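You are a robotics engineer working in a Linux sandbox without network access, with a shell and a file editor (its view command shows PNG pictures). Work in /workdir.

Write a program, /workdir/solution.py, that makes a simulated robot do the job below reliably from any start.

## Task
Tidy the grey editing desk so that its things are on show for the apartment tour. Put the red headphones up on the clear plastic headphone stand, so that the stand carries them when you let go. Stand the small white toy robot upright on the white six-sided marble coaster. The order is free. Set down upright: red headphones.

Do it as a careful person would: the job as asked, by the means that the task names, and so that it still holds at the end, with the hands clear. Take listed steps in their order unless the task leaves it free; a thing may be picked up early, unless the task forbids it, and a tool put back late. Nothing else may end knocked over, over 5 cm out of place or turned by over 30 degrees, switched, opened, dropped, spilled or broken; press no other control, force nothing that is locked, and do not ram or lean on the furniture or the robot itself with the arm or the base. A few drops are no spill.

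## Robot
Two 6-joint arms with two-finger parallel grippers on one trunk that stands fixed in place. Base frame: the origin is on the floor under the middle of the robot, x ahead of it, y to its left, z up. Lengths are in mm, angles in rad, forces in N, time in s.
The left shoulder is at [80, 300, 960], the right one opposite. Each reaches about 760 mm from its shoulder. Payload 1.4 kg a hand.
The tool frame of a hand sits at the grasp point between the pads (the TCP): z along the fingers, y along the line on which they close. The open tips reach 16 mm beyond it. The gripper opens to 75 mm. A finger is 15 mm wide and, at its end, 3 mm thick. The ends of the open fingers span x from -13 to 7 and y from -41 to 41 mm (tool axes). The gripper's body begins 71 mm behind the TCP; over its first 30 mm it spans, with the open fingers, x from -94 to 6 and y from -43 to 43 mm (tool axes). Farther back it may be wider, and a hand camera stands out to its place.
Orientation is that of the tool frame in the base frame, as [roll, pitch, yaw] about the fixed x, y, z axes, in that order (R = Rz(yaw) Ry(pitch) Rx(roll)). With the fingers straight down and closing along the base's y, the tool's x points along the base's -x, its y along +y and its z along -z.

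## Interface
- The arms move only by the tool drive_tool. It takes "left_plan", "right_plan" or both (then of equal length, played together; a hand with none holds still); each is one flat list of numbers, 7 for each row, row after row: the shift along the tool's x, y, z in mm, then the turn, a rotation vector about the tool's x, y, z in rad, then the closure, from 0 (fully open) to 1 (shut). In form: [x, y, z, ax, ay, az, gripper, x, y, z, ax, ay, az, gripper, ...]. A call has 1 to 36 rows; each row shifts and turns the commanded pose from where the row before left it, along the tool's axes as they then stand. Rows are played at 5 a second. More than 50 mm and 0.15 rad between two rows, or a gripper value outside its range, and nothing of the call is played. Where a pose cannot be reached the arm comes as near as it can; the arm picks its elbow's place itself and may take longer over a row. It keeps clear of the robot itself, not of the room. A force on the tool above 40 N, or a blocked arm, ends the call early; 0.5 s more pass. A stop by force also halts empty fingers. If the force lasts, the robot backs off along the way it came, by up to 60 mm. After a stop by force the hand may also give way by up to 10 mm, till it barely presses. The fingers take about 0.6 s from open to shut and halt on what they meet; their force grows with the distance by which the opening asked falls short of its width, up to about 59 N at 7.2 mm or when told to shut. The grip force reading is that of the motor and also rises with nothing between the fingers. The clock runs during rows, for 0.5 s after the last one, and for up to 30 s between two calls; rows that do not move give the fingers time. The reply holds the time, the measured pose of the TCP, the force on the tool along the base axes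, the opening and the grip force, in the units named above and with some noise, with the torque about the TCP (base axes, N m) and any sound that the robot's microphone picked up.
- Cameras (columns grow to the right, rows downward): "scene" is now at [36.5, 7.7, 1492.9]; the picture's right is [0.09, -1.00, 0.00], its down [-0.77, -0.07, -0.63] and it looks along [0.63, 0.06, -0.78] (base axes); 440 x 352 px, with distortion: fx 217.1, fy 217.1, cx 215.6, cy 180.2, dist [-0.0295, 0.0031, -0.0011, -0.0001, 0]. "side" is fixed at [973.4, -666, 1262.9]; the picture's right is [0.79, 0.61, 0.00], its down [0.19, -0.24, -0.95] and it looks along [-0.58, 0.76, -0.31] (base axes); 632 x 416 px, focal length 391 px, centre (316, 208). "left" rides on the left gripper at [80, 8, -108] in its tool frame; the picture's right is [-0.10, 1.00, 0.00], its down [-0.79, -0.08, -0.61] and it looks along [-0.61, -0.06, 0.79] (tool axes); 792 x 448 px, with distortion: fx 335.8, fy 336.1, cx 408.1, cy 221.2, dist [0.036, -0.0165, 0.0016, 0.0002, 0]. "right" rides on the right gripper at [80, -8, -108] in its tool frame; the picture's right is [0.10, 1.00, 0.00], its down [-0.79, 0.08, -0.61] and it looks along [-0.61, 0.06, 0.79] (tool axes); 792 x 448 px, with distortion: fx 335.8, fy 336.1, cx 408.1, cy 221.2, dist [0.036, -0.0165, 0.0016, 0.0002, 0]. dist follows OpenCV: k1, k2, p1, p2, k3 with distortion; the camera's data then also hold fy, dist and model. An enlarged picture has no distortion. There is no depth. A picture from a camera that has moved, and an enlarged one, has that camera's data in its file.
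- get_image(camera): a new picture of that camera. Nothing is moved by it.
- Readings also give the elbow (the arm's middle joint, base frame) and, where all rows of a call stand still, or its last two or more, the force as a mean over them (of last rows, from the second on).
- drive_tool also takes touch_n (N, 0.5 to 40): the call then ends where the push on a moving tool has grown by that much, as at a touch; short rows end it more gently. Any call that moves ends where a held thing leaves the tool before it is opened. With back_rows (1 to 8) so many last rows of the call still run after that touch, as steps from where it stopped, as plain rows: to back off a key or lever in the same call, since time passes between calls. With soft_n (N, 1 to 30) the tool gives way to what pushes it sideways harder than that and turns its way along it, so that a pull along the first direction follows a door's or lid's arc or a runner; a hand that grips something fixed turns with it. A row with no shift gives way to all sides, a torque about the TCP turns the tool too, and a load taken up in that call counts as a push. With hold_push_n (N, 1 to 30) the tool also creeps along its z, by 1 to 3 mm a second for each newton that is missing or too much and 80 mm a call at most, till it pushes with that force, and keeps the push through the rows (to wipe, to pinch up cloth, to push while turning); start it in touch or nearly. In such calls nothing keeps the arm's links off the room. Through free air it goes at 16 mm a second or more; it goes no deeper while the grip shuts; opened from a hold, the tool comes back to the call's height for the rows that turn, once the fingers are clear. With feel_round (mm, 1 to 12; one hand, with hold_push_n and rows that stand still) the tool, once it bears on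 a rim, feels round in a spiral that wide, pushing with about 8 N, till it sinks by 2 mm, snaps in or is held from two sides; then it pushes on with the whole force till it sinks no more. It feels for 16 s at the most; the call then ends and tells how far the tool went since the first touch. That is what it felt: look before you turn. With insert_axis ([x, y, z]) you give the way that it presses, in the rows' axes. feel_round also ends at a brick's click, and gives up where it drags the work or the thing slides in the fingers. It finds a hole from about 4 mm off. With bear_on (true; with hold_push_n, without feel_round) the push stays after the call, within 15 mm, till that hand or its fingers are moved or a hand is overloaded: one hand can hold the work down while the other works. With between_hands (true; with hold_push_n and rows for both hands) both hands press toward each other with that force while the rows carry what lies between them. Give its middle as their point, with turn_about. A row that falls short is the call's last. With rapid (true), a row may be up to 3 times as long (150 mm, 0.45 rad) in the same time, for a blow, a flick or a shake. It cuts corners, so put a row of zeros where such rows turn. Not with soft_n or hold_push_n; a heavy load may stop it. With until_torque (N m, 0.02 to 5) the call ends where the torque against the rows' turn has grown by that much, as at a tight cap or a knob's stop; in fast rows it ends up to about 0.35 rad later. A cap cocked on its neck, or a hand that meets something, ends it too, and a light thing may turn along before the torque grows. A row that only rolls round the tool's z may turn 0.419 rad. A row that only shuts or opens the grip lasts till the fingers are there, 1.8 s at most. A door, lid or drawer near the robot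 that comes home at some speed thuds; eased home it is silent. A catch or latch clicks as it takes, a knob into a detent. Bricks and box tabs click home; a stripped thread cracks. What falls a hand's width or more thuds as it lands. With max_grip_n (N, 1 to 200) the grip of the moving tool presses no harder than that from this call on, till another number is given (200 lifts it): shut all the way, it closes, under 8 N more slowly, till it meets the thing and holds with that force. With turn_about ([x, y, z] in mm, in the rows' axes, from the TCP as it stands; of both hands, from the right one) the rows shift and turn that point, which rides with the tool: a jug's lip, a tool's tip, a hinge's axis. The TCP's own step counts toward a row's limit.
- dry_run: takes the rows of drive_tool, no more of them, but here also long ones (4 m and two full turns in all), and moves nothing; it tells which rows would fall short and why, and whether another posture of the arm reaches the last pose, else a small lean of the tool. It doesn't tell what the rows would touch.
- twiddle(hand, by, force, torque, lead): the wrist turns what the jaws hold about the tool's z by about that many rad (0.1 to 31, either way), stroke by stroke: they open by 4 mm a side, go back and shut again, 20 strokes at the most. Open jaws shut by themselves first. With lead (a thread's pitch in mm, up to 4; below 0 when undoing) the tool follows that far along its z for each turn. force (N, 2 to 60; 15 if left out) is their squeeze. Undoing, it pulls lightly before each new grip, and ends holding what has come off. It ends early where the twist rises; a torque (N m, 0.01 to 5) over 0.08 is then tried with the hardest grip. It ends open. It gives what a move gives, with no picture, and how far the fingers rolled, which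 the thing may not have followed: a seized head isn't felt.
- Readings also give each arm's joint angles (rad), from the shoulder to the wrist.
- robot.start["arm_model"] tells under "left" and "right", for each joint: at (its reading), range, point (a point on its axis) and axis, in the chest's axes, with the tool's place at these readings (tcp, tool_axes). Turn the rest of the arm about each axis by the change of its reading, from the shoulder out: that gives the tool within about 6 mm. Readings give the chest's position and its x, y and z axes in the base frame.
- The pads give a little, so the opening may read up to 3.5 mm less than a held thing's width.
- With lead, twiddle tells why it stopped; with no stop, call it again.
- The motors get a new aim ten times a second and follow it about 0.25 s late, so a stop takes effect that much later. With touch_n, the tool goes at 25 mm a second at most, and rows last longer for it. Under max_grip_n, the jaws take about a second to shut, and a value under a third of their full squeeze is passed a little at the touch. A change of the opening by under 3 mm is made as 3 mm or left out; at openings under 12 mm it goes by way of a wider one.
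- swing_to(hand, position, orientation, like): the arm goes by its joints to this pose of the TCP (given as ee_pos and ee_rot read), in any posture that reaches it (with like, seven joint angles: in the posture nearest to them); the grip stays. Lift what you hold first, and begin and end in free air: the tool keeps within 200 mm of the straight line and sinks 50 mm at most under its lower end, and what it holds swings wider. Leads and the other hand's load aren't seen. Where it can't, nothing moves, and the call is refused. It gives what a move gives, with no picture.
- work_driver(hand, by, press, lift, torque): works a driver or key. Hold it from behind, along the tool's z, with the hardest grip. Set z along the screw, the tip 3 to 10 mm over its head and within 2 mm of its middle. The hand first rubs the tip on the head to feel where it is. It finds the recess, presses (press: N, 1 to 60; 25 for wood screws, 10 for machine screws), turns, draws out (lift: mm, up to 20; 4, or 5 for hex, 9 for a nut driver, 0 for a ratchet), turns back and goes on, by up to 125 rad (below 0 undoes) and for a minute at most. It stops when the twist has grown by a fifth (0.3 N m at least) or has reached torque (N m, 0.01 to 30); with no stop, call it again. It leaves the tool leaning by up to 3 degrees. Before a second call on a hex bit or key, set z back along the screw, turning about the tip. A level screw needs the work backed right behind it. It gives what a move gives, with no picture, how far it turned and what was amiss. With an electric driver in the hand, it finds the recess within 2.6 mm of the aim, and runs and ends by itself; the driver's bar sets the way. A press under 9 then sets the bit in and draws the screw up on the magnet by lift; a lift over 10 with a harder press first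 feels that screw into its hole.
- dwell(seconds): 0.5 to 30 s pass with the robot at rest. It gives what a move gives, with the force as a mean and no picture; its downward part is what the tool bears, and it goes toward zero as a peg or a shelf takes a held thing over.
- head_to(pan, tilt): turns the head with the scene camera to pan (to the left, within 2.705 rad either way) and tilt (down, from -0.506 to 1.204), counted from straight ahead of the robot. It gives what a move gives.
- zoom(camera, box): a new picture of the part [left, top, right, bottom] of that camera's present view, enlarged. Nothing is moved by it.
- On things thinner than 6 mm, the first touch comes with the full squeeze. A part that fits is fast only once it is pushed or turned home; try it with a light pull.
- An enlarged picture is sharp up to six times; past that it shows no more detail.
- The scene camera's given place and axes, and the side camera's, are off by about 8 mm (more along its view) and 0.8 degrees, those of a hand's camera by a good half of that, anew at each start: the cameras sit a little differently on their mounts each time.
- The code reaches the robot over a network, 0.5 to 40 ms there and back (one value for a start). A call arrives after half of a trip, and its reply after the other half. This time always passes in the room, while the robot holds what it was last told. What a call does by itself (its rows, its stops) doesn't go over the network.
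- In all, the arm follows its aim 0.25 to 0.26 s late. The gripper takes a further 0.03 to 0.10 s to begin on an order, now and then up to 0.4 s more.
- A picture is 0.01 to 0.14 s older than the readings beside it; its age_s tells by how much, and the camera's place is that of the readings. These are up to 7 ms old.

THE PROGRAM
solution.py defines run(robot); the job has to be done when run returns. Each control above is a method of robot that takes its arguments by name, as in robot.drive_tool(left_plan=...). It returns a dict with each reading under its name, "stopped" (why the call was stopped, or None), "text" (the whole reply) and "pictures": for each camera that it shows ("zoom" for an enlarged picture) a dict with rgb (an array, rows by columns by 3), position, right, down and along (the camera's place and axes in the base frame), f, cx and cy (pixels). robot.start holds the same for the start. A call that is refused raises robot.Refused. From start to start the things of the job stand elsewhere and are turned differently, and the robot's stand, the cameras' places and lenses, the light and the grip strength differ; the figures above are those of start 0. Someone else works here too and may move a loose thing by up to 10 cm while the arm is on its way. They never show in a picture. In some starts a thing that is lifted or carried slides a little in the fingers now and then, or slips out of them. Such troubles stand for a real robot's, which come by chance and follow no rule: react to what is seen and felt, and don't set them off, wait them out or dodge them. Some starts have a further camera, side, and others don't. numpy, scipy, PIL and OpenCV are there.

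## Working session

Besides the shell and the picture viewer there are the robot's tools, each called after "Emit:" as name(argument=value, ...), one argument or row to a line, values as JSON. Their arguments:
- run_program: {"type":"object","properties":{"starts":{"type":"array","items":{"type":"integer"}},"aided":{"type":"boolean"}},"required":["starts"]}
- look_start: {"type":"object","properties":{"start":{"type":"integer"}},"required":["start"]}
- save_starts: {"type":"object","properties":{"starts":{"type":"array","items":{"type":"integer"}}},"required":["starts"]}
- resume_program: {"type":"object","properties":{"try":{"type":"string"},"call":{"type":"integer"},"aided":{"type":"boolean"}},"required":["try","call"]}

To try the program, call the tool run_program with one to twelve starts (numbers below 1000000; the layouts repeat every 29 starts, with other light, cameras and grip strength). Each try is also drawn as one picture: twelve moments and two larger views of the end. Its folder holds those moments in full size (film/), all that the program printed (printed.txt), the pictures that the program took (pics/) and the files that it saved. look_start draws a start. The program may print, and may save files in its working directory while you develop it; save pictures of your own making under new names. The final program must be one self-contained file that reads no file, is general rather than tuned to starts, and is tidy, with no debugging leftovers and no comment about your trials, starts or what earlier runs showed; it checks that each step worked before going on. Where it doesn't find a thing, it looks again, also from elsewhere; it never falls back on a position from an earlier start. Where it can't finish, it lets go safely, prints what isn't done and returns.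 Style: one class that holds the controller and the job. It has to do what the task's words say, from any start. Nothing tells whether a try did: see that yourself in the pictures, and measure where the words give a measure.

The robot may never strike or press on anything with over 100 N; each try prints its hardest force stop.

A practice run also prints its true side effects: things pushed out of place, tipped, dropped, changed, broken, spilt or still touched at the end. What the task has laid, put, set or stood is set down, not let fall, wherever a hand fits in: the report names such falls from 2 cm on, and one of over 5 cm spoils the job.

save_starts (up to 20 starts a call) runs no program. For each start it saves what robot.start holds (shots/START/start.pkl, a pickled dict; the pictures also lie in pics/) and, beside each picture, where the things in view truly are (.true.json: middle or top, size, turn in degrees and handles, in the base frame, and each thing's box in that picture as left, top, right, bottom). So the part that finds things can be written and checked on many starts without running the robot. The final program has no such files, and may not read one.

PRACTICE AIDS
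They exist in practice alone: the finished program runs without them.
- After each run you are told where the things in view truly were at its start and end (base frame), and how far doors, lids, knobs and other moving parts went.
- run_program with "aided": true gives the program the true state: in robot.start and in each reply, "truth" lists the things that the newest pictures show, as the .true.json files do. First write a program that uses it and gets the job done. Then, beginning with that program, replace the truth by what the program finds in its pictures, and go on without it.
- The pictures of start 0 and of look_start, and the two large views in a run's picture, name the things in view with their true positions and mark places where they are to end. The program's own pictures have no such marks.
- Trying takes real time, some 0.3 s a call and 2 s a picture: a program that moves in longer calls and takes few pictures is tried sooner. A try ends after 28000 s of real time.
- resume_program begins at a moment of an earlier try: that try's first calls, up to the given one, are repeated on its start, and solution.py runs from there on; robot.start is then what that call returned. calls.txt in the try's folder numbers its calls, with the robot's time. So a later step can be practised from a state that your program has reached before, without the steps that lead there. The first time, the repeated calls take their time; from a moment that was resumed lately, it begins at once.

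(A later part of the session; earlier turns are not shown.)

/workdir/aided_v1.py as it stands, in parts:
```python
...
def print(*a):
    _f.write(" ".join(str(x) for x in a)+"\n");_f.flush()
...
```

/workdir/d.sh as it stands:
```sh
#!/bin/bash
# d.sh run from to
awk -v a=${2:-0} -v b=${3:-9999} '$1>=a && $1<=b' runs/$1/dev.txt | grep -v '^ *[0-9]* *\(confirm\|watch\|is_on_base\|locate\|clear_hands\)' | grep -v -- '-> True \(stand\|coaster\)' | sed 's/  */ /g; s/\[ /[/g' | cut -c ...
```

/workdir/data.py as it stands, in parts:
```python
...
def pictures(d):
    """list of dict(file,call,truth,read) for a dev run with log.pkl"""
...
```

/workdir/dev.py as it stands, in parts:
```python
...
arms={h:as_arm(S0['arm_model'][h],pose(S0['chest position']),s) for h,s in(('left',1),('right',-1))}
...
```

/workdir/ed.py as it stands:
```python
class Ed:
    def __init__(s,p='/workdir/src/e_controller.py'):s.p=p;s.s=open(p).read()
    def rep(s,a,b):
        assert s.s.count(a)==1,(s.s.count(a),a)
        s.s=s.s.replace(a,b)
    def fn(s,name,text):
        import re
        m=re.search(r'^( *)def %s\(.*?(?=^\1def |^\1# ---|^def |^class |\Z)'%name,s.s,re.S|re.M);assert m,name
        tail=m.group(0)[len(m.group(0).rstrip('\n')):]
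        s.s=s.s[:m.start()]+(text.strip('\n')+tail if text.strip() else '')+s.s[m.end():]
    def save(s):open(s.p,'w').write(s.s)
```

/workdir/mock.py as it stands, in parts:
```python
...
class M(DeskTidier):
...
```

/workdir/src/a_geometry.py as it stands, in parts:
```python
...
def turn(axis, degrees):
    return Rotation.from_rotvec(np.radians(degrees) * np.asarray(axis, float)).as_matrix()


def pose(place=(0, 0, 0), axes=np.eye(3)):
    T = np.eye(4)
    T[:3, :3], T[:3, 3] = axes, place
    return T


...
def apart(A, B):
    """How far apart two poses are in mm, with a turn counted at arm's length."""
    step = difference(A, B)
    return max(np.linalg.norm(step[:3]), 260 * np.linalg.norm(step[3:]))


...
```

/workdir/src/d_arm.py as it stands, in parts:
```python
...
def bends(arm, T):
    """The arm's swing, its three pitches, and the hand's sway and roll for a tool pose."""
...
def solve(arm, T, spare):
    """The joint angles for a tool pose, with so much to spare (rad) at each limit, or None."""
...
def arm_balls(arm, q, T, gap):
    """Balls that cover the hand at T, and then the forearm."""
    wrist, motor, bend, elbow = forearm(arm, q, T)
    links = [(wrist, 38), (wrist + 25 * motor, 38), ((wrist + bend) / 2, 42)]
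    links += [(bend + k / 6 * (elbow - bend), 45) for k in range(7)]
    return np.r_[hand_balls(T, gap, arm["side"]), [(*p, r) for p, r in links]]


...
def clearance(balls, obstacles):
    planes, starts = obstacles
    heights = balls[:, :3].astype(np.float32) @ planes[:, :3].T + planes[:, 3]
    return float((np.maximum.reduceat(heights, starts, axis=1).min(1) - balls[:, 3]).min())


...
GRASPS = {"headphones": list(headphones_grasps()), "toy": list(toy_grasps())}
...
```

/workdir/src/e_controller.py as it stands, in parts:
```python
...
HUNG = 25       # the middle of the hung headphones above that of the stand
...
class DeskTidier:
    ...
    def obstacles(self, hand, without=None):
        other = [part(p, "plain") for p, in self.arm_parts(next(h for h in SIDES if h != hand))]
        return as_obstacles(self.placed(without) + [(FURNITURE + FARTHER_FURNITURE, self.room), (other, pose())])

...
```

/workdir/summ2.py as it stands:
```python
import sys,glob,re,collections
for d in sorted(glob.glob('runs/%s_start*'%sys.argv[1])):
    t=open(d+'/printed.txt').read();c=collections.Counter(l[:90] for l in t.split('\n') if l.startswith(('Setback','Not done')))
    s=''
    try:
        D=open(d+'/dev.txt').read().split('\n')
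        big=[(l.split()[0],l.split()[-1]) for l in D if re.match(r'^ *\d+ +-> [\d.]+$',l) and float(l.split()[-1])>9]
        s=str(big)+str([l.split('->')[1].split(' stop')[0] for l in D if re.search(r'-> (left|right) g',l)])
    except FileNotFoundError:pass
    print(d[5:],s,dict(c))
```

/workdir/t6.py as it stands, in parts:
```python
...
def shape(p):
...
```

```bash
cd /workdir && ./d.sh 016_start27 5 57 200 | grep -v "search\|XX"
```

```text
 10 -> True headphones [433.4 35. 795.5] yaw 45 tilt 100.8 TRUE [425. 28. 794.] yaw 45 tilt 101
 12 -> True toy [683.5 182.1 916.1] yaw -92 tilt 1.1 TRUE [674. 172. 917.] yaw -93 tilt 0
 12 -> False off [-313.3 145.4 -223.5]
 12 plan headphones
 12 -> right g3 stop None
 12 pick headphones right 30
 12 travel right
 13 drive right 11 t=15 [367.6 -49.8 915. ] F [-4.6, -4.8, -1.4] gap 75.0 
 14 sight right headphones 54 54
 15 -> [433.4 35. 795. ] yaw 46 tilt 101.0 bias [10.6 1.1 -1.9] lean [0.8 0.4 -0.1] mount 0.70
 16 drive right 6 t=18 [402.3 -55.4 859.6] F [-0.9, 0.9, 0.7] gap 75.0 
 16 sight right headphones 15 15
 17 -> [433.4 35. 795. ] yaw 45 tilt 101.0 bias [9.1 3.3 -1.3] lean [0.9 0.2 -0.1] mount 0.70
 18 drive right 4 t=20 [404.5 -59.2 822.4] F [-2.5, -1.4, 2.1] gap 75.0 
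 18 sight right headphones 12 10
 19 -> [433.4 35. 795. ] yaw 45 tilt 101.0 bias [9.8 3.3 -1.1] lean [0.9 0.2 -0.1] mount 0.70
 20 drive right 4 t=22 [409.2 -58.7 786.8] F [-1.0, 0.1, 1.4] gap 75.0 
 21 drive right 4 t=23 [408.7 -57.5 786.1] F [-3.2, -0.6, 1.6] gap 31.3 
 21 draw_clear
 22 drive right 4 t=24 [398.6 -66.3 796.4] F [-0.3, 0.5, -4.4] gap 31.3 load [423.9 26.4 800.3] yaw 45 tilt 101.2 TRUE [418. 19. 797.] yaw 42 tilt 100 
 23 drive right 3 t=26 [406.8 -62.5 815.5] F [-0.2, 0.1, -4.0] gap 31.0 load [431.8 30.1 822.8] yaw 45 tilt 100.4 TRUE [427. 22. 808.] yaw 41 tilt 86 
 23 carry
 24 -> 32.4
 24 come_down
 24 draw_clear
 25 drive right 4 t=28 [405.4 -62.4 843.6] F [-1.4, 0.5, -6.1] gap 30.4 load [432.9 28.9 838.7] yaw 40 tilt 86.9 TRUE [429. 19. 825.] yaw 39 tilt 77 
 25 carry
 26 -> 23.8
 26 come_down
 26 put_aside
 26 draw_clear
 27 drive right 4 t=30 [405.8 -62.5 873.1] F [-0.1, 0.1, -5.1] gap 30.4 load [437.8 26.3 856.4] yaw 39 tilt 76.6 TRUE [429. 20. 855.] yaw 39 tilt 77 
 27 carry
 28 come_down
 29 drive right 7 t=32 [399.1 3.9 843.7] F [-9.2, -4.1, -0.4] gap 26.0 load [397.6 99.5 854.7] yaw 59 tilt 98.5 TRUE [389. 88. 818.] yaw 58 tilt 90 
 30 -> [385.2 95.3 835. ] yaw 59 tilt 101.0 > [385.2 95.3 795. ] yaw 59 tilt 101.0
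 30 set_down
 31 drive right 5 t=34 [388.8 14.8 826. ] F [-2.4, -2.0, 5.1] gap 26.0 load [387.1 109.3 844. ] yaw 59 tilt 104.7 TRUE [377. 101. 810.] yaw 61 tilt 96 
 32 drive right 4 t=35 [389.3 13.2 821.3] F [1.7, -0.8, 8.4] gap 26.0 load [387.6 107.7 839.1] yaw 59 tilt 104.5 TRUE [378. 100. 808.] yaw 61 tilt 98 
 33 drive right 3 t=36 [391.2 8.7 806.1] F [1.6, -0.8, 7.4] gap 27.9 load [388.5 104.2 817.6] yaw 60 tilt 101.3 TRUE [379. 97. 802.] yaw 62 tilt 101 
 34 drive right 2 t=37 [390.6 7.9 803.8] F [4.1, 1.5, 6.9] gap 27.9 load [387.9 103.4 814.9] yaw 60 tilt 100.9 TRUE [378. 96. 801.] yaw 62 tilt 101 
 36 drive right 6 t=39 [384.1 -4. 787.5] F [3.8, 3.6, 4.1] gap 28.2 load [382.9 90.7 796.9] yaw 60 tilt 99.1 TRUE [372. 86. 795.] yaw 61 tilt 101 
 37 drive right 2 t=40 [381.9 -9. 787.3] F [4.0, 4.3, 2.1] gap 28.2 load [381.2 85.6 797.4] yaw 60 tilt 99.4 TRUE [370. 81. 795.] yaw 61 tilt 101 
 38 drive right 2 t=41 [381.1 -9.9 788.4] F [-2.1, 1.2, 0.9] gap 28.2 load [380.5 84.7 798.2] yaw 60 tilt 99.7 TRUE [369. 80. 795.] yaw 61 tilt 101 
 39 drive right 2 t=42 [381.6 -9.1 789.4] F [-1.0, 0.7, -0.6] gap 28.2 load [381.1 85.5 800. ] yaw 59 tilt 99.9 TRUE [369. 79. 795.] yaw 61 tilt 101 
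 40 put_aside
 40 draw_clear
 41 drive right 4 t=44 [379.1 -15.4 812.1] F [2.8, 2.5, -2.9] gap 26.4 load [375.6 80.1 818.1] yaw 60 tilt 101.7 TRUE [365. 72. 805.] yaw 61 tilt 98 
 42 drive right 1 t=44 [382.7 -14.7 817.6] F [1.1, 2.8, -4.0] gap 26.0 load [378.9 80.7 824.2] yaw 60 tilt 100.8 TRUE [367. 72. 808.] yaw 61 tilt 96 
 42 carry
 43 come_down
 43 put_aside
 43 draw_clear
 44 drive right 4 t=46 [383.7 -24.3 839.3] F [-0.7, -0.3, -4.2] gap 26.0 load [377.4 68.7 828.4] yaw 60 tilt 95.6 TRUE [368. 62. 826.] yaw 60 tilt 95 
 45 drive right 2 t=47 [387. -23. 846.1] F [-4.4, -0.4, -4.0] gap 26.0 load [380.8 70.1 835.5] yaw 60 tilt 95.3 TRUE [372. 63. 833.] yaw 60 tilt 95 
 45 carry
 46 come_down
 46 put_aside
 46 draw_clear
 46 carry
 47 come_down
 47 put_aside
 47 draw_clear
 47 carry
 48 come_down
 48 put_aside
 48 draw_clear
 48 carry
 49 come_down
 49 put_aside
 49 draw_clear
 49 carry
 50 come_down
 50 draw_clear
 50 carry
 51 -> 2.8
 51 come_down
 52 drive right 8 t=53 [480.1 -71.1 907.8] F [0.7, 1.5, -4.4] gap 26.0 load [470.5 18.6 877.4] yaw 66 tilt 65.8 TRUE [453. 13. 879.] yaw 67 tilt 67 
 53 -> False stand [813.9 -176.7 880.3] yaw 36 tilt 1.0 TRUE [802. -187. 880.] yaw -146 tilt 0
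 53 -> 3.7
 54 drive right 8 t=55 [588.5 -145. 961.7] F [4.6, 2.4, -3.0] gap 26.0 load [583.4 -60.4 912.7] yaw 71 tilt 32.5 TRUE [569. -65. 912.] yaw 72 tilt 34 
 55 -> False stand [813.9 -176.7 880.3] yaw 36 tilt 1.0 TRUE [802. -187. 880.] yaw -146 tilt 0
 55 -> 3.0
 56 drive right 8 t=58 [687.3 -223.5 1003.9] F [-4.3, 0.2, -1.5] gap 25.7 load [699.8 -141.5 946.2] yaw 75 tilt 3.2 TRUE [689. -149. 942.] yaw 74 tilt 6 
 57 -> 8.1
 57 -> [712.8 -148.2 960.3] yaw 74 tilt 0.0 > [813.9 -176.7 905.3] yaw 38 tilt 0.0
 57 hang
 57 Traceback (most recent call last):
```

```bash
cd /workdir && for r in 013 015 016; do python summ2.py $r | cut -c1-260; done; ./d.sh 015_start201 18 36 200 | grep -v "search"
```

```text
013_start11 [('24', '9.8')][' right g0', ' left g0'] {}
013_start12 [][' right g0', ' left g0'] {}
013_start15 [('27', '13.8')][' right g3', ' left g2'] {}
013_start16 [('25', '12.1')][' right g0', ' left g0'] {}
013_start17 [('25', '15.4')][' right g3', ' left g2'] {}
013_start18 [('24', '17.8')][' right g0', ' left g0'] {}
013_start2 [('28', '12.2')][' right g3', ' left g0'] {}
013_start20 [('81', '12.2'), ('84', '12.3')][' right g3', ' left g4'] {}
013_start21 [][' right g0', ' left g0'] {}
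013_start23 [('25', '14.8')][' right g3', ' left g0'] {}
013_start6 [('24', '11.3'), ('26', '11.3')][' right g0', ' left g0'] {}
013_start7 [('28', '11.5')][' right g0', ' left g0'] {}
015_start201 [('24', '12.2'), ('109', '13.0'), ('156', '11.4'), ('158', '23.9'), ('160', '20.8'), ('162', '20.4'), ('164', '16.1'), ('421', '13.1'), ('423', '9.8')][' right g3', ' right g0', ' right g18', ' left g0', ' right g18', ' right g18', ' right g18', '
015_start202 [('24', '22.9'), ('26', '29.5')][' right g3', ' left g0'] {}
015_start203 [('27', '10.9')][' right g0', ' left g4'] {'Setback: the toy slipped out of the fingers.': 1, 'Setback: the right arm finds no free way.': 20, 'Not done: the toy on the coaster.': 1}
015_start204 [('27', '22.5')][' right g0', ' left g0'] {}
015_start205 [][' right g0', ' left g0'] {}
015_start206 [][' right g0', ' left g4'] {}
015_start207 [][' right g0', ' left g0'] {}
015_start208 [('25', '20.8')][' right g3', ' left g2'] {}
015_start209 [][' right g0', ' left g0'] {}
015_start210 [('25', '11.1')][' right g0', ' left g0'] {}
015_start211 [('35', '13.8'), ('90', '9.3')][' right g0', ' left g2'] {'Setback: the right arm was stopped: stopped in row 6 (right hand): the arm was blocked (ha': 1, 'Setback: the right arm was stopped: stopped in row 4 (right hand): the arm was blocked; th'
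015_start212 [][' right g3', ' left g0'] {}
016_start19 [('24', '11.4')][' right g3'] {}
016_start201 [('24', '12.4'), ('48', '14.3')][' right g3', ' right g3'] {'Setback: the headphones slipped out of the fingers.': 1}
016_start203 [][' right g0'] {}
016_start211 [('26', '34.5'), ('28', '12.6')][' right g0'] {}
016_start24 [('91', '35.6'), ('122', '26.5'), ('128', '9.8')][' right g0', ' right g5', ' right g3', ' right g0', ' right g3'] {'Setback: the headphones slipped out of the fingers.': 1, 'Setback: the headphones is not where it was seen.': 1, "Setback: the head
016_start26 [('28', '11.9'), ('51', '13.1')][' right g0', ' right g0'] {'Setback: the headphones slipped out of the fingers.': 1}
016_start27 [('24', '32.4'), ('26', '23.8')][' right g3'] {"Setback: the headphones can't be put there as it is held.": 8, 'Setback: the headphones does not get to its place.': 1}
016_start28 [('25', '21.8')][' right g3'] {}
 18 drive right 4 t=19 [399.4 -63. 823.6] F [-0.3, 1.6, 2.0] gap 74.9 
 18 sight right headphones 12 10
 19 -> [427.1 30.1 795. ] yaw 45 tilt 101.0 bias [3. -1.5 -0.2] lean [1.1 0.2 -0.1] mount 0.70
 20 drive right 4 t=21 [402.9 -63.9 785. ] F [-1.0, -0.1, 1.7] gap 74.9 
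 21 drive right 4 t=23 [401.3 -63.6 782.8] F [-0.8, 0.8, 0.9] gap 30.4 
 21 draw_clear
 22 drive right 4 t=25 [389.1 -75. 793.3] F [-2.8, -0.1, -5.9] gap 30.4 load [415.4 19.1 799.8] yaw 45 tilt 101.0 
 23 drive right 3 t=26 [401.2 -67. 811.9] F [-1.0, -0.5, -5.2] gap 30.4 load [427.2 26.9 822.2] yaw 45 tilt 100.0 
 23 carry
 24 -> 12.2
 25 drive right 7 t=28 [483.7 -120.9 856.4] F [-1.1, 1.1, -3.0] gap 30.4 load [495.8 -26.2 859.4] yaw 52 tilt 75.5 
 26 -> 2.9
 27 drive right 6 t=31 [552.9 -169.6 895.7] F [1.9, 0.8, -4.6] gap 30.4 load [549.1 -72.2 881.1] yaw 66 tilt 51.1 
 28 -> 5.1
 29 drive right 6 t=33 [628.5 -214. 938.4] F [-8.1, -1.7, 0.2] gap 30.4 load [624.2 -119.7 900. ] yaw 77 tilt 23.6 
 30 -> 7.0
 31 drive right 7 t=35 [704.8 -255.7 980. ] F [-8.2, 0.0, 0.9] gap 30.4 load [707.4 -169. 923. ] yaw 86 tilt 1.0 
 32 -> 3.9
 32 -> [803.9 -184.7 905.6] yaw 85 tilt 0.0
 32 hang
 33 drive right 4 t=37 [730.3 -267.1 994. ] F [-7.2, -0.9, -1.3] gap 30.4 load [735.3 -177.7 936.9] yaw 86 tilt 0.5 
 34 -> 1.0
 35 drive right 3 t=38 [754.5 -269.7 989.5] F [-9.3, -0.9, 0.8] gap 30.4 load [758.5 -180. 933.4] yaw 85 tilt 0.2 
 36 -> 0.4
```

```bash
cd /workdir && grep -l "left the tool" runs/*/dev.txt runs/*/printed.txt runs/*/calls.txt 2>/dev/null; ls runs | sed 's/_start/ /' | awk '{a[$1]=a[$1]" "$2} END{for(k in a)print k":"a[k]}' | sort; grep -h -B6 "left the tool" runs/016_start24/dev.txt | grep drive | cut -c1-220; sed -n 20,30p runs/016_start201/calls.txt | cut -c1-200
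```

```text
runs/007_start10/dev.txt
runs/007_start14/dev.txt
runs/011_start24/dev.txt
runs/015_start201/dev.txt
runs/015_start203/dev.txt
runs/016_start201/dev.txt
runs/016_start24/dev.txt
runs/016_start26/dev.txt
runs/011_start24/printed.txt
runs/012_start24/printed.txt
003: 0
004: 0
005: 9
006: 13 9
007: 1 10 116 14 19 22 25 3 31 47 5 8
008: 0
009: 3 8
010: 1 10 14 19 22 5
011: 1 19 22 24 25 4
012: 24
013: 11 12 15 16 17 18 2 20 21 23 6 7
014: 11 12 15 2 6 7
015: 201 202 203 204 205 206 207 208 209 210 211 212
016: 19 201 203 211 24 26 27 28
 27   drive right 9 t=30 [ 512.  -108.9  885.3] F [-1.4, -0.4, -0.7] gap 0.0 load [532.9 -14.7 881.5] yaw 51 tilt 68.1 TRUE [563. -14. 798.] yaw 52 tilt 97 !!! ['stopped in row 9 (right hand): the held thing left the too
20 22.1 s drive_tool
21 24.2 s drive_tool
22 25.6 s drive_tool
23 26.7 s drive_tool
24 26.7 s zoom
25 30.0 s drive_tool
26 32.0 s drive_tool
27 34.5 s drive_tool
28 34.6 s zoom
29 34.6 s zoom
30 34.7 s zoom
```

View /workdir/runs/016_start24/film.png

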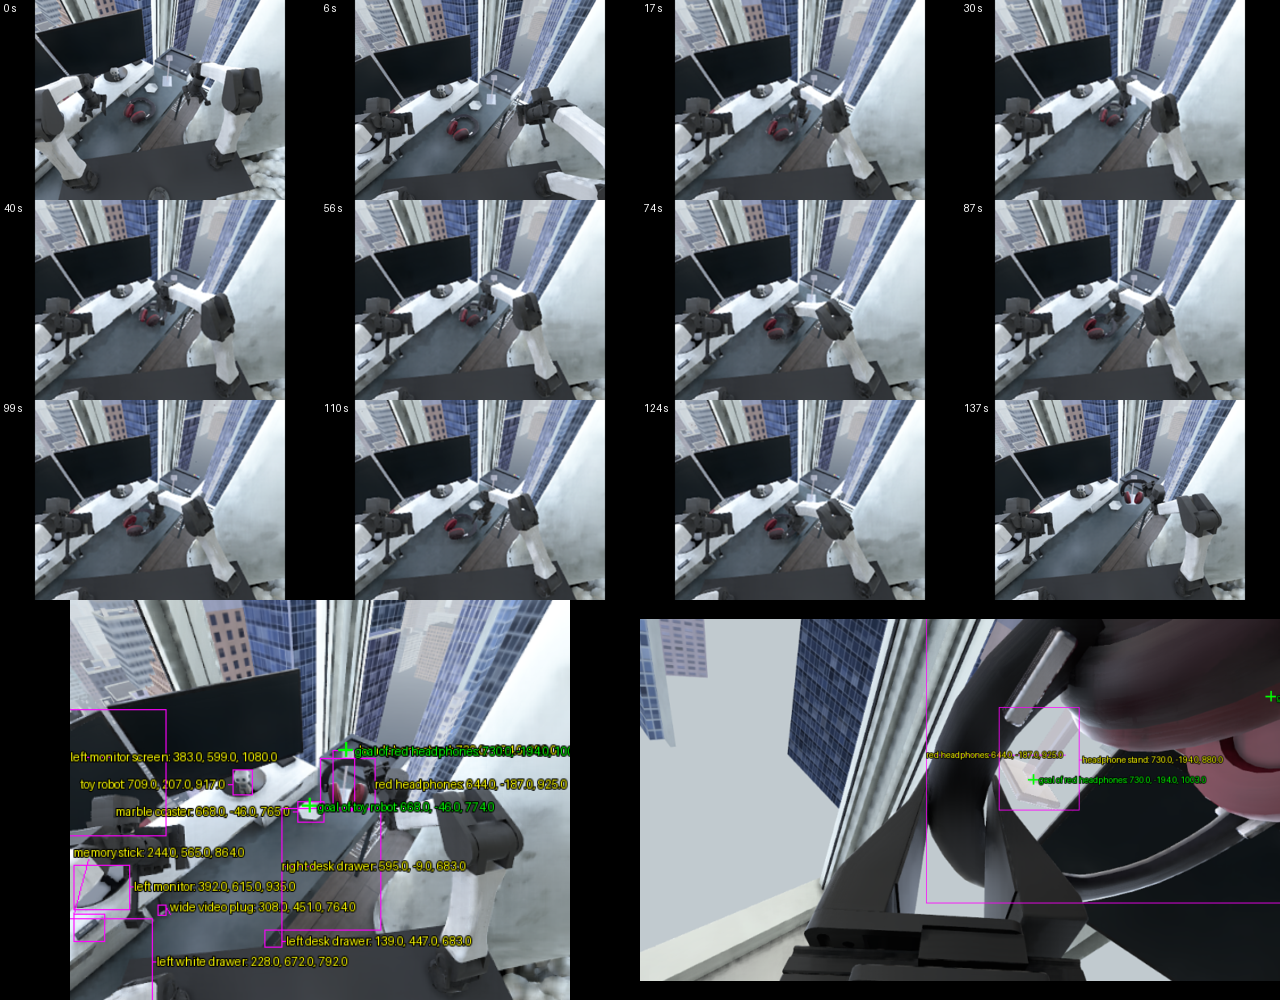

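```bash
cd /workdir && for r in 007_start10 007_start14 011_start24 015_start201 015_start203; do echo $r; grep -B3 "left the tool" runs/$r/dev.txt | grep "drive" | cut -c1-170; done; ./d.sh 016_start24 27 128 190 | grep -v "search\|come_down\|draw_clear\|travel\|gap 7[45]"
```

```text
007_start10
19 drive_tool 2.7 [] 16.1 stopped in row 4 (right hand): the held thing left the tool; the commanded pose is now the measured one
007_start14
60 drive_tool 4.5 [] 51.7 stopped in row 6 (left hand): the held thing left the tool; the commanded pose is now the measured one
011_start24
 76   drive left 8 t=71 [641.8  58.4 999.4] F [0.6, 0.2, -0.8] gap 30.5 load [650.6  55.9 969. ] yaw -103 tilt 18.8 TRUE [425. 237. 781.] yaw 38 tilt 91 !!! ['heard: thud
102   drive left 7 t=101 [489.6 106.3 850.7] F [-8.9, 5.7, -0.7] gap 28.3 load [477.  126.8 832.9] yaw 40 tilt 59.1 TRUE [547. 215. 779.] yaw -125 tilt 86 !!! ['stopped i
015_start201
265   drive left 7 t=271 [653.5  68.5 992.6] F [-6.2, 3.4, -1.4] gap 6.5 load [658.3  69.3 964. ] yaw -89 tilt 6.7 !!! ['stopped in row 6 (left hand): the held thing left
015_start203
 76   drive left 6 t=72 [644.7  79.5 999.4] F [-2.7, 0.5, 0.4] gap 28.1 load [647.7  78.6 972.6] yaw -97 tilt 6.0 !!! ['stopped in row 6 (left hand): the held thing left 
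 27 drive right 9 t=30 [512. -108.9 885.3] F [-1.4, -0.4, -0.7] gap 0.0 load [532.9 -14.7 881.5] yaw 51 tilt 68.1 TRUE [563. -14. 798.] yaw 52 tilt 97 !!! ['stopped in row 9 (right hand): th
 27 XX carry the headphones slipped out of the fingers
 27 survey headphones
 28 drive right 7 t=32 [488.6 -103.9 946.1] F [-2.5, -1.8, -4.4] gap 0.0 
 33 -> True headphones [539.8 -21.9 798.8] yaw 51 tilt 97.4 TRUE [563. -14. 798.] yaw 52 tilt 97
 34 -> True toy [687. 201.2 915.9] yaw -92 tilt 1.9 TRUE [709. 207. 917.] yaw -93 tilt 0
 34 -> False off [-93.6 120.4 -213.4]
 34 plan headphones
 34 -> right g5 stop [437.6 68.7 795. ] yaw 29 tilt 101.0
 34 pick headphones right 30
 36 sight right headphones 54 54
 37 -> [539.8 -21.9 795. ] yaw 50 tilt 101.0 bias [-20.5 -11.2 -1.5] lean [0.1 2.3 0.3] mount 0.72
 38 sight right headphones 15 15
 39 -> [539.8 -21.9 795. ] yaw 50 tilt 101.0 bias [-25.1 -7.2 -3.7] lean [0.1 2.8 0.3] mount 0.72
 40 sight right headphones 12 10
 41 XX sight the headphones is not where it was seen
 41 XX pick the headphones is not where it was seen
 41 survey headphones
 45 -> True headphones [540.1 -21.8 798.5] yaw 51 tilt 97.5 TRUE [563. -14. 798.] yaw 52 tilt 97
 46 -> True toy [686.9 201.2 915.9] yaw -92 tilt 1.9 TRUE [709. 207. 917.] yaw -93 tilt 0
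 46 -> False off [-93.2 120.6 -213.9]
 46 plan headphones
 46 -> right g3 stop [437.6 68.7 795. ] yaw 29 tilt 101.0
 46 pick headphones right 30
 48 sight right headphones 54 54
 49 -> [540.1 -21.8 795. ] yaw 50 tilt 101.0 bias [-19.6 -12.1 -3.9] lean [0.1 2.4 0.3] mount 0.73
 50 sight right headphones 15 15
 51 -> [540.1 -21.8 795. ] yaw 50 tilt 101.0 bias [-24.5 -6.5 -6.1] lean [0.2 2.5 0.3] mount 0.73
 53 sight right headphones 12 10
 54 -> [540.1 -21.8 795. ] yaw 50 tilt 101.0 bias [-25.9 -5.3 -6.1] lean [0.2 2.6 0.3] mount 0.73
 56 drive right 4 t=62 [520.6 -117.4 783.1] F [-5.2, -0.8, -0.1] gap 31.0 
 56 put_aside
 57 drive right 4 t=63 [513.4 -123.9 796.5] F [-5.4, -2.0, -2.5] gap 31.0 load [533.4 -28. 805. ] yaw 50 tilt 101.1 TRUE [562. -23. 806.] yaw 48 tilt 96 
 58 drive right 3 t=64 [518.4 -122. 807. ] F [8.8, 3.6, -3.2] gap 31.0 load [538.4 -26.2 816.6] yaw 49 tilt 100.4 TRUE [567. -22. 816.] yaw 48 tilt 95 
 58 carry
 60 drive right 5 t=66 [450.8 -72.5 809.1] F [7.3, 3.2, -3.7] gap 31.0 load [488.6 15.1 824.7] yaw 39 tilt 97.9 TRUE [515. 19. 821.] yaw 39 tilt 97 
 62 drive right 5 t=68 [384.7 -11.4 814.7] F [4.5, 3.9, -3.4] gap 31.0 load [436.8 64.4 835.1] yaw 29 tilt 100.7 TRUE [463. 72. 831.] yaw 30 tilt 100 
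 63 -> [437.6 68.7 835. ] yaw 29 tilt 101.0 > [437.6 68.7 795. ] yaw 29 tilt 101.0
 63 set_down
 64 drive right 3 t=70 [388.4 -5.8 806.3] F [-0.5, -0.6, -0.6] gap 31.0 load [440.9 69.2 829.6] yaw 29 tilt 100.9 TRUE [468. 77. 825.] yaw 30 tilt 100 
 65 drive right 2 t=71 [382.6 -7.7 789.2] F [-4.9, -4.8, -1.3] gap 31.0 load [435.5 68. 809.4] yaw 30 tilt 101.1 TRUE [462. 76. 805.] yaw 30 tilt 100 
 66 lower 795.0
 67 drive right 1 t=72 [383.2 -6.9 782.9] F [-1.6, -1.1, -1.3] gap 31.0 load [436.2 68.5 804.4] yaw 29 tilt 100.9 TRUE [462. 77. 799.] yaw 30 tilt 100 
 68 drive right 1 t=73 [384.8 -5.7 779.6] F [-4.3, -2.1, 0.2] gap 31.0 load [437.7 69.5 801.7] yaw 29 tilt 100.9 TRUE [464. 78. 796.] yaw 30 tilt 100 
 69 drive right 1 t=73 [386.6 -3.2 776.8] F [2.8, 0.8, -0.6] gap 31.0 load [439.3 71.8 800.1] yaw 29 tilt 101.4 TRUE [465. 80. 794.] yaw 30 tilt 101 
 70 drive right 1 t=74 [387.1 -1.7 775.2] F [-4.0, -3.5, 2.6] gap 31.0 load [439.7 73.2 799.1] yaw 29 tilt 101.6 TRUE [466. 81. 794.] yaw 30 tilt 101 
 70 let_go
 71 drive right 4 t=76 [389.9 2.8 776.5] F [-1.7, -2.6, 1.4] gap 55.9 
 72 drive right 7 t=77 [382.8 -6.8 842.6] F [3.0, 3.3, -2.9] gap 55.9 
 72 survey headphones
 76 -> True headphones [441.8 73.6 797.6] yaw 29 tilt 101.4 TRUE [467. 82. 794.] yaw 30 tilt 101
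 77 -> True toy [686.9 201.2 915.9] yaw -92 tilt 1.9 TRUE [709. 207. 917.] yaw -93 tilt 0
 77 -> False off [-219.3 193.6 -221.2]
 77 plan headphones
 77 -> right g0 stop None
 77 pick headphones right 30
 79 sight right headphones 54 54
 80 -> [441.8 73.6 795. ] yaw 28 tilt 101.0 bias [-28. -7.5 -1.6] lean [0.1 -2.2 -0. ] mount 0.73
 81 sight right headphones 15 15
 82 -> [441.8 73.6 795. ] yaw 28 tilt 101.0 bias [-30.7 -5.5 -2.7] lean [0.3 -1.9 0. ] mount 0.73
 83 sight right headphones 12 10
 84 -> [441.8 73.6 795. ] yaw 28 tilt 101.0 bias [-29.3 -5.5 -1.9] lean [-0.1 -1.7 -0. ] mount 0.73
 87 drive right 4 t=94 [389.7 -5.7 784.2] F [-0.8, 0.7, 0.5] gap 30.7 
 88 drive right 4 t=95 [380.2 -14.4 793.7] F [1.0, 1.5, -4.0] gap 30.7 load [432.7 65.2 799.3] yaw 28 tilt 100.2 TRUE [464. 71. 797.] yaw 25 tilt 100 
 89 drive right 3 t=96 [387.3 -12.9 808.3] F [-1.3, -0.6, -4.7] gap 30.7 load [440. 66.4 815.2] yaw 27 tilt 99.4 TRUE [471. 72. 812.] yaw 25 tilt 99 
 90 drive right 2 t=97 [392.3 -4.6 817.7] F [2.7, 1.0, -2.8] gap 33.6 load [444.6 74.4 829.6] yaw 28 tilt 101.7 TRUE [473. 82. 808.] yaw 26 tilt 85 
 90 carry
 91 -> 35.6
 91 XX carry the headphones can't be put there as it is held
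 92 drive right 4 t=99 [390.9 -6.7 843.5] F [-6.0, -2.8, -4.2] gap 31.2 load [444.3 71.2 840.6] yaw 26 tilt 85.8 TRUE [473. 80. 833.] yaw 25 tilt 86 
 92 carry
 93 -> 3.2
 93 XX carry the headphones can't be put there as it is held
 93 put_aside
 93 carry
 95 drive right 4 t=101 [393.6 -12.3 839.6] F [-7.0, -3.1, -1.3] gap 31.2 load [443.9 69.6 851.6] yaw 30 tilt 99.4 TRUE [469. 79. 846.] yaw 30 tilt 99 
 96 -> [437.6 68.7 835. ] yaw 29 tilt 101.0 > [437.6 68.7 795. ] yaw 29 tilt 101.0
 96 set_down
 97 drive right 5 t=103 [388.6 -15.6 802.7] F [-0.1, 0.6, -0.6] gap 31.2 load [438.9 68.2 812.2] yaw 30 tilt 100.4 TRUE [464. 75. 807.] yaw 30 tilt 100 
 98 lower 795.0
 99 drive right 1 t=104 [388.7 -15.7 796.5] F [-1.2, 0.3, -0.4] gap 31.2 load [438.6 67.2 806.3] yaw 29 tilt 100.4 TRUE [464. 75. 801.] yaw 30 tilt 100 
100 drive right 1 t=105 [388.8 -15.7 790.5] F [-0.7, -0.4, -0.1] gap 31.2 load [438.6 67.2 800.1] yaw 29 tilt 100.4 TRUE [464. 76. 795.] yaw 30 tilt 100 
101 drive right 1 t=106 [389.5 -13.7 788.8] F [0.5, -0.3, 0.4] gap 31.2 load [439.4 69. 799.7] yaw 29 tilt 100.9 TRUE [465. 77. 795.] yaw 30 tilt 100 
102 drive right 1 t=106 [389.6 -13.8 787.5] F [-3.6, -0.6, 1.7] gap 31.2 load [439.6 68.7 799. ] yaw 29 tilt 101.5 TRUE [465. 77. 794.] yaw 30 tilt 101 
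102 let_go
103 drive right 4 t=108 [389.8 -9.5 790.4] F [-4.6, -0.6, 1.3] gap 56.2 
104 drive right 7 t=110 [401. -42.5 849.2] F [2.2, 1.7, -2.0] gap 56.2 
104 survey headphones
108 -> True headphones [440.1 69.2 798. ] yaw 29 tilt 101.5 TRUE [466. 77. 794.] yaw 30 tilt 101
109 -> True toy [686.8 201.2 915.9] yaw -92 tilt 1.9 TRUE [709. 207. 917.] yaw -93 tilt 0
109 -> False off [-220.6 189.5 -220.9]
109 plan headphones
109 -> right g3 stop None
109 pick headphones right 30
111 sight right headphones 54 54
112 -> [440.1 69.2 795. ] yaw 28 tilt 101.0 bias [-26.9 -7.4 -0.9] lean [0.3 -2.2 -0.1] mount 0.73
113 sight right headphones 15 15
114 -> [440.1 69.2 795. ] yaw 28 tilt 101.0 bias [-29. -4.8 1.1] lean [0.6 -2.6 -0.1] mount 0.73
115 sight right headphones 12 10
116 -> [440.1 69.2 795. ] yaw 28 tilt 101.0 bias [-29.7 -5.3 1.7] lean [0.6 -2.5 -0.1] mount 0.73
118 drive right 4 t=126 [388.4 -10.8 784.6] F [-4.6, -2.0, 1.6] gap 30.7 
119 drive right 4 t=127 [381. -16.6 796.7] F [1.1, 1.5, -2.6] gap 31.9 load [433.1 63.5 803.5] yaw 28 tilt 100.8 TRUE [462. 71. 798.] yaw 27 tilt 97 
120 drive right 3 t=128 [383.2 -16.9 809.8] F [7.7, 4.5, -4.1] gap 31.2 load [435.2 63.3 816.4] yaw 28 tilt 100.2 TRUE [465. 70. 804.] yaw 26 tilt 91 
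121 drive right 2 t=129 [385.9 -13.3 813. ] F [7.8, 5.3, -4.6] gap 31.2 load [437.5 66.9 821.9] yaw 28 tilt 100.3 TRUE [470. 71. 806.] yaw 26 tilt 88 
121 carry
122 -> 26.5
123 drive right 9 t=132 [479.1 -126. 877.8] F [5.1, 3.3, -2.4] gap 31.0 load [505.5 -35.4 873.8] yaw 49 tilt 61.0 TRUE [530. -25. 865.] yaw 50 tilt 61 
124 -> 2.8
125 drive right 8 t=135 [550.2 -190.4 908.3] F [3.4, 1.7, -3.8] gap 31.0 load [563.3 -99.2 877.8] yaw 68 tilt 30.3 TRUE [587. -92. 872.] yaw 68 tilt 31 
126 -> 4.6
127 drive right 8 t=137 [607.7 -280.4 978. ] F [-2.1, 0.7, -1.5] gap 30.7 load [613. -194.7 929.5] yaw 88 tilt 3.5 TRUE [644. -187. 925.] yaw 84 tilt 3 
128 -> 9.8
128 -> [601.7 -200. 933.3] yaw 89 tilt 0.0 > [706.7 -201.2 905.3] yaw 89 tilt 0.0
128 hang
128 Traceback (most recent call last):
```

```bash
cd /workdir && export OMP_NUM_THREADS=1 OPENBLAS_NUM_THREADS=1 && python - <<'E'
from ed import Ed
e=Ed()
e.rep('''            stages += [stage] * (apart(stage, stages[-1]) > 5)
''','''            if apart(stage, stages[-1]) > 5:
                stages.append(stage)
''')
e.save()
E
cat > t10.py <<'E'
from mock import *
np.set_printoptions(precision=2)
m=M(24);name='headphones';h='right';arm=m.arms[h];print(arm['range'],arm['wrist'],arm['links'])
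S=m.things['stand'];ob=m.obstacles(h,name)
g0=GRASPS[name][0][1]
for piv in (-15,0,8,15,25,35):
    g=g0@pose(axes=turn(Y,piv))
    for sgn in(1,):
        goal=pose(S[:3,3]+HUNG*Z,turn(Z,90))
        print('piv',piv,'approach',g[:3,2],'x',g[:3,0])
        for nm,T in(('hover',goal@pose((0,105,28))@g),('in',goal@pose((0,0,28))@g),('goal',goal@g),('back',goal@g@pose(-75*Z))):
            b=bends(arm,T);q=arm['at']+arm['senses']*(b-arm['bends']);balls=arm_balls(arm,q,T,30)
            print('   ',nm,q,solve(arm,T,.07) is not None,'%.0f %.0f'%(clearance(balls[:6],ob),clearance(balls[6:],ob)))
E
python t10.py
```

```text
[[-2.58 -1.54  0.03 -1.54  0.03 -2.06]
 [ 3.02  2.06  3.05  1.54  3.11  2.06]] [ -44.04    0.06 -166.35] [264.04 252.21  73.91]
piv -15 approach [ 0.08 -0.97  0.25] x [-0.3  -0.26 -0.92]
    hover [ 0.05  0.65  2.13 -1.46  1.54 -0.32] True 61 76
    in [ 0.04  0.92  1.57 -1.17  1.53 -0.31] True 25 16
    goal [ 0.04  0.99  1.56 -1.23  1.53 -0.31] True 25 16
    back [ 0.04  0.87  1.96 -1.51  1.52 -0.31] False 45 59
piv 0 approach [ 0. -1.  0.] x [-0.31 -0.   -0.95]
    hover [ 0.09  0.48  2.08 -0.99  1.66 -0.31] True 60 86
    in [ 0.07  0.8   1.51 -0.74  1.64 -0.31] True 22 17
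    goal [ 0.07  0.86  1.53 -0.82  1.64 -0.31] True 22 8
    back [ 0.08  0.64  1.96 -1.02  1.65 -0.31] True 41 68
piv 8 approach [-0.04 -0.99 -0.13] x [-0.31  0.14 -0.94]
    hover [ 0.1   0.43  2.   -0.72  1.72 -0.3 ] True 59 83
    in [ 0.08  0.78  1.41 -0.49  1.69 -0.3 ] True 21 14
    goal [ 0.08  0.83  1.45 -0.57  1.69 -0.3 ] True 21 7
    back [ 0.1   0.56  1.87 -0.73  1.72 -0.3 ] True 39 62
piv 15 approach [-0.08 -0.97 -0.25] x [-0.3   0.26 -0.92]
    hover [ 0.11  0.41  1.9  -0.49  1.76 -0.28] True 58 73
    in [ 0.09  0.79  1.28 -0.25  1.74 -0.28] True 19 11
    goal [ 0.09  0.83  1.33 -0.34  1.74 -0.28] True 19 11
    back [ 0.12  0.54  1.75 -0.46  1.77 -0.27] True 36 52
piv 25 approach [-0.13 -0.91 -0.4 ] x [-0.28  0.42 -0.86]
    hover [ 0.13  0.43  1.71 -0.15  1.82 -0.23] True 56 65
    in [ 0.1   0.87  1.    0.13  1.8  -0.24] True 18 12
    goal [ 0.1   0.88  1.08  0.03  1.8  -0.24] True 18 5
    back [ 0.14  0.57  1.49 -0.07  1.83 -0.23] True 29 43
piv 35 approach [-0.18 -0.82 -0.55] x [-0.25  0.57 -0.78]
    hover [ 0.14  0.51  1.47  0.2   1.86 -0.18] True 55 52
    in [ 0.11  1.12  0.41  0.65  1.84 -0.2 ] False 16 11
    goal [ 0.11  1.07  0.62  0.49  1.84 -0.2 ] True 16 2
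    back [ 0.15  0.7   1.11  0.37  1.87 -0.17] True 19 29
```

```bash
cd /workdir && cat data.py && grep -n "search" runs/016_start24/dev.txt | awk '$2>=36 && $2<=54' | cut -c1-170; grep "search" runs/016_start27/dev.txt | awk '$1>=23' | cut -c1-170; ls runs/016_start27/pics | head -50
```

```text
import pickle,glob,os,json,numpy as np
from util import load
from scipy.spatial.transform import Rotation as Rot
NAMES={'red headphones':'phones','headphone stand':'stand','marble coaster':'coaster','toy robot':'toy'}
def pictures(d):
    """list of dict(file,call,truth,read) for a dev run with log.pkl"""
    L=pickle.load(open(d+'/log.pkl','rb'));fs=sorted(f for f in glob.glob(d+'/pics/*.png') if not os.path.basename(f).startswith('000'))
    out=[];truth={};read=None;k=0
    for i,(n,kw,r,p) in enumerate(L,1):
        for t in r.get('truth',[]):
            if t['name'] in NAMES: truth[NAMES[t['name']]]=t
        if 'left_ee_pos' in r: read=r
        for cam in p:
            out.append(dict(file=fs[k],call=i,cam=kw.get('camera'),kind=n,truth=dict(truth),read=read));k+=1
    assert k==len(fs),(k,len(fs))
    return out
if __name__=='__main__':
    import sys
    for k,p in enumerate(pictures(sys.argv[1])):
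        print(k,p['file'][-13:],p['call'],p['cam'],[(n[:2],[int(x) for x in t['centre']],int(t['yaw']),t['tilt']) for n,t in p['truth'].items() if n in('phones','toy')])
89: 37     search fingers 4 0.72 [-2.4 -5.9 -4.1] yaw 0 tilt 0.3  0.1s
90: 37     search headphones 15 0.64 [538.9 -20.  797.7] yaw 50 tilt 97.2  TRUE [563. -14. 798.] yaw 52 tilt 97 0.6s
94: 39     search fingers 4 0.72 [-2.7 -6.2 -3.5] yaw 0 tilt 0.3  0.1s
95: 39     search headphones 15 0.53 [544.8 -26.  797.2] yaw 50 tilt 100.6  TRUE [563. -14. 798.] yaw 52 tilt 97 0.5s
99: 41     search fingers 4 0.73 [-2.5 -6.2 -3.8] yaw 0 tilt 0.3  0.1s
100: 41     search headphones 15 0.44 [541.8 -23.5 796. ] yaw 50 tilt 101.1  TRUE [563. -14. 798.] yaw 52 tilt 97 0.6s
118: 46       search toy 24 0.78 [686.9 201.2 915.8] yaw -92 tilt 2.0  TRUE [709. 207. 917.] yaw -93 tilt 0 0.2s
128: 49     search fingers 4 0.71 [-2.7 -6.  -3.9] yaw 0 tilt 0.3  0.1s
129: 49     search headphones 15 0.64 [533.8 -16.6 795.1] yaw 50 tilt 101.4  TRUE [563. -14. 798.] yaw 52 tilt 97 0.6s
133: 51     search fingers 4 0.72 [-2.5 -6.  -3.6] yaw 0 tilt 0.3  0.1s
134: 51     search headphones 15 0.58 [545.2 -27.4 797.5] yaw 50 tilt 100.9  TRUE [563. -14. 798.] yaw 52 tilt 97 0.5s
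139: 54     search fingers 4 0.71 [-2.4 -6.4 -3.9] yaw 0 tilt 0.3  0.1s
140: 54     search headphones 15 0.56 [541.6 -22.9 795. ] yaw 50 tilt 101.0  TRUE [563. -14. 798.] yaw 52 tilt 97 0.5s
 24     search headphones 17 0.71 [434.6  28.7 811.2] yaw 40 tilt 86.9  TRUE [427.  22. 808.] yaw 41 tilt 86 0.3s
 26     search headphones 17 0.71 [437.4  26.4 826.9] yaw 39 tilt 76.6  TRUE [429.  19. 825.] yaw 39 tilt 77 0.4s
 28     search headphones 17 0.72 [438.1  26.6 856.7] yaw 39 tilt 76.6  TRUE [429.  20. 855.] yaw 39 tilt 77 0.4s
 30     search headphones 17 0.21 [373.9  99.8 847.6] yaw 63 tilt 116.5  TRUE [389.  88. 818.] yaw 58 tilt 90 0.4s
 35     search headphones 17 0.71 [386.7 103.  804.2] yaw 62 tilt 101.1  TRUE [378.  96. 801.] yaw 62 tilt 101 0.3s
 40     search headphones 17 0.73 [377.9  86.2 797.3] yaw 60 tilt 101.1  TRUE [369.  79. 795.] yaw 61 tilt 101 0.4s
 43     search headphones 17 0.71 [376.1  78.6 809.5] yaw 61 tilt 96.5  TRUE [367.  72. 808.] yaw 61 tilt 96 0.3s
 46     search headphones 17 0.72 [380.8  70.3 834.7] yaw 60 tilt 95.2  TRUE [372.  63. 833.] yaw 60 tilt 95 0.3s
 47     search headphones 17 0.72 [380.8  70.3 834.8] yaw 60 tilt 95.2  TRUE [372.  63. 833.] yaw 60 tilt 95 0.3s
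 48     search headphones 17 0.73 [380.9  70.3 834.8] yaw 60 tilt 95.2  TRUE [372.  63. 833.] yaw 60 tilt 95 0.3s
 49     search headphones 17 0.72 [380.9  70.3 834.8] yaw 60 tilt 95.2  TRUE [372.  63. 833.] yaw 60 tilt 95 0.3s
 50     search headphones 17 0.72 [381.   70.3 834.8] yaw 60 tilt 95.2  TRUE [372.  63. 833.] yaw 60 tilt 95 0.4s
 51     search headphones 17 0.73 [383.1  70.7 829.6] yaw 60 tilt 94.7  TRUE [372.  63. 833.] yaw 60 tilt 95 0.4s
 53     search headphones 17 0.77 [463.4  20.8 878.5] yaw 67 tilt 66.0  TRUE [453.  13. 879.] yaw 67 tilt 67 0.3s
 53       search stand 18 0.53 [ 813.9 -176.8  880.2] yaw 35 tilt 0.8  TRUE [ 802. -187.  880.] yaw -146 tilt 0 0.1s
 53       search stand 0 0.00 None  TRUE [ 802. -187.  880.] yaw -146 tilt 0 0.0s
 55     search headphones 17 0.75 [578.7 -56.6 913.6] yaw 72 tilt 33.5  TRUE [569. -65. 912.] yaw 72 tilt 34 0.3s
 55       search stand 18 0.50 [ 813.9 -176.2  879.9] yaw 33 tilt 0.5  TRUE [ 802. -187.  880.] yaw -146 tilt 0 0.1s
 55       search stand 0 0.00 None  TRUE [ 802. -187.  880.] yaw -146 tilt 0 0.0s
 57     search headphones 17 0.70 [ 700.  -139.4  943.9] yaw 74 tilt 6.6  TRUE [ 689. -149.  942.] yaw 74 tilt 6 0.4s
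000_left.json
000_left.png
000_right.json
000_right.png
000_scene.json
000_scene.png
000_side.json
000_side.png
005_scene.json
005_scene.png
006_zoom.json
006_zoom.png
007_zoom.json
007_zoom.png
008_zoom.json
008_zoom.png
009_zoom.json
009_zoom.png
010_zoom.json
010_zoom.png
011_zoom.json
011_zoom.png
012_zoom.json
012_zoom.png
013_zoom.json
013_zoom.png
016_zoom.json
016_zoom.png
017_right.json
017_right.png
020_right.json
020_right.png
022_right.json
022_right.png
028_zoom.json
028_zoom.png
030_zoom.json
030_zoom.png
033_zoom.json
033_zoom.png
035_zoom.json
035_zoom.png
041_zoom.json
041_zoom.png
047_zoom.json
047_zoom.png
050_zoom.json
050_zoom.png
054_zoom.json
054_zoom.png
```

```bash
cd /workdir && cat mont.py | head -20; cat > t11.py <<'E'
from dev import *
P={p['call']:p for p in pictures('runs/016_start24')}
ims=[cv2.imread(P[c]['file']) for c in (37,39,41,54)]
P2={p['call']:p for p in pictures('runs/016_start27')}
ims+= [cv2.resize(cv2.imread(P2[c]['file']),None,fx=1,fy=1) for c in (28,30)]
ims=[cv2.resize(i,(int(i.shape[1]*330/i.shape[0]),330)) for i in ims]
W=1180;rows=[np.hstack(ims[k:k+2]) for k in (0,2,4)]
cv2.imwrite('v/a.png',np.vstack([np.pad(r,((0,0),(0,W-r.shape[1]),(0,0))) for r in rows]))
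E
python t11.py
```

```text
import sys,cv2,numpy as np
def mont(files,cols,out,scale=1.0,labels=None):
    ims=[cv2.imread(f) if isinstance(f,str) else f for f in files]
    ims=[cv2.resize(i,None,fx=scale,fy=scale,interpolation=cv2.INTER_CUBIC if scale>1 else cv2.INTER_AREA) for i in ims]
    h=max(i.shape[0] for i in ims);w=max(i.shape[1] for i in ims)
    rows=(len(ims)+cols-1)//cols
    M=np.zeros((rows*h,cols*w,3),np.uint8)
    for k,i in enumerate(ims):
        r,c=divmod(k,cols);M[r*h:r*h+i.shape[0],c*w:c*w+i.shape[1]]=i
        if labels: cv2.putText(M,str(labels[k]),(c*w+4,r*h+16),cv2.FONT_HERSHEY_SIMPLEX,0.55,(0,255,255),2)
    cv2.imwrite(out,M)
if __name__=='__main__':
    mont(sys.argv[4:],int(sys.argv[2]),sys.argv[1],float(sys.argv[3]),[f.split('/')[-1][:-4] for f in sys.argv[4:]])
```

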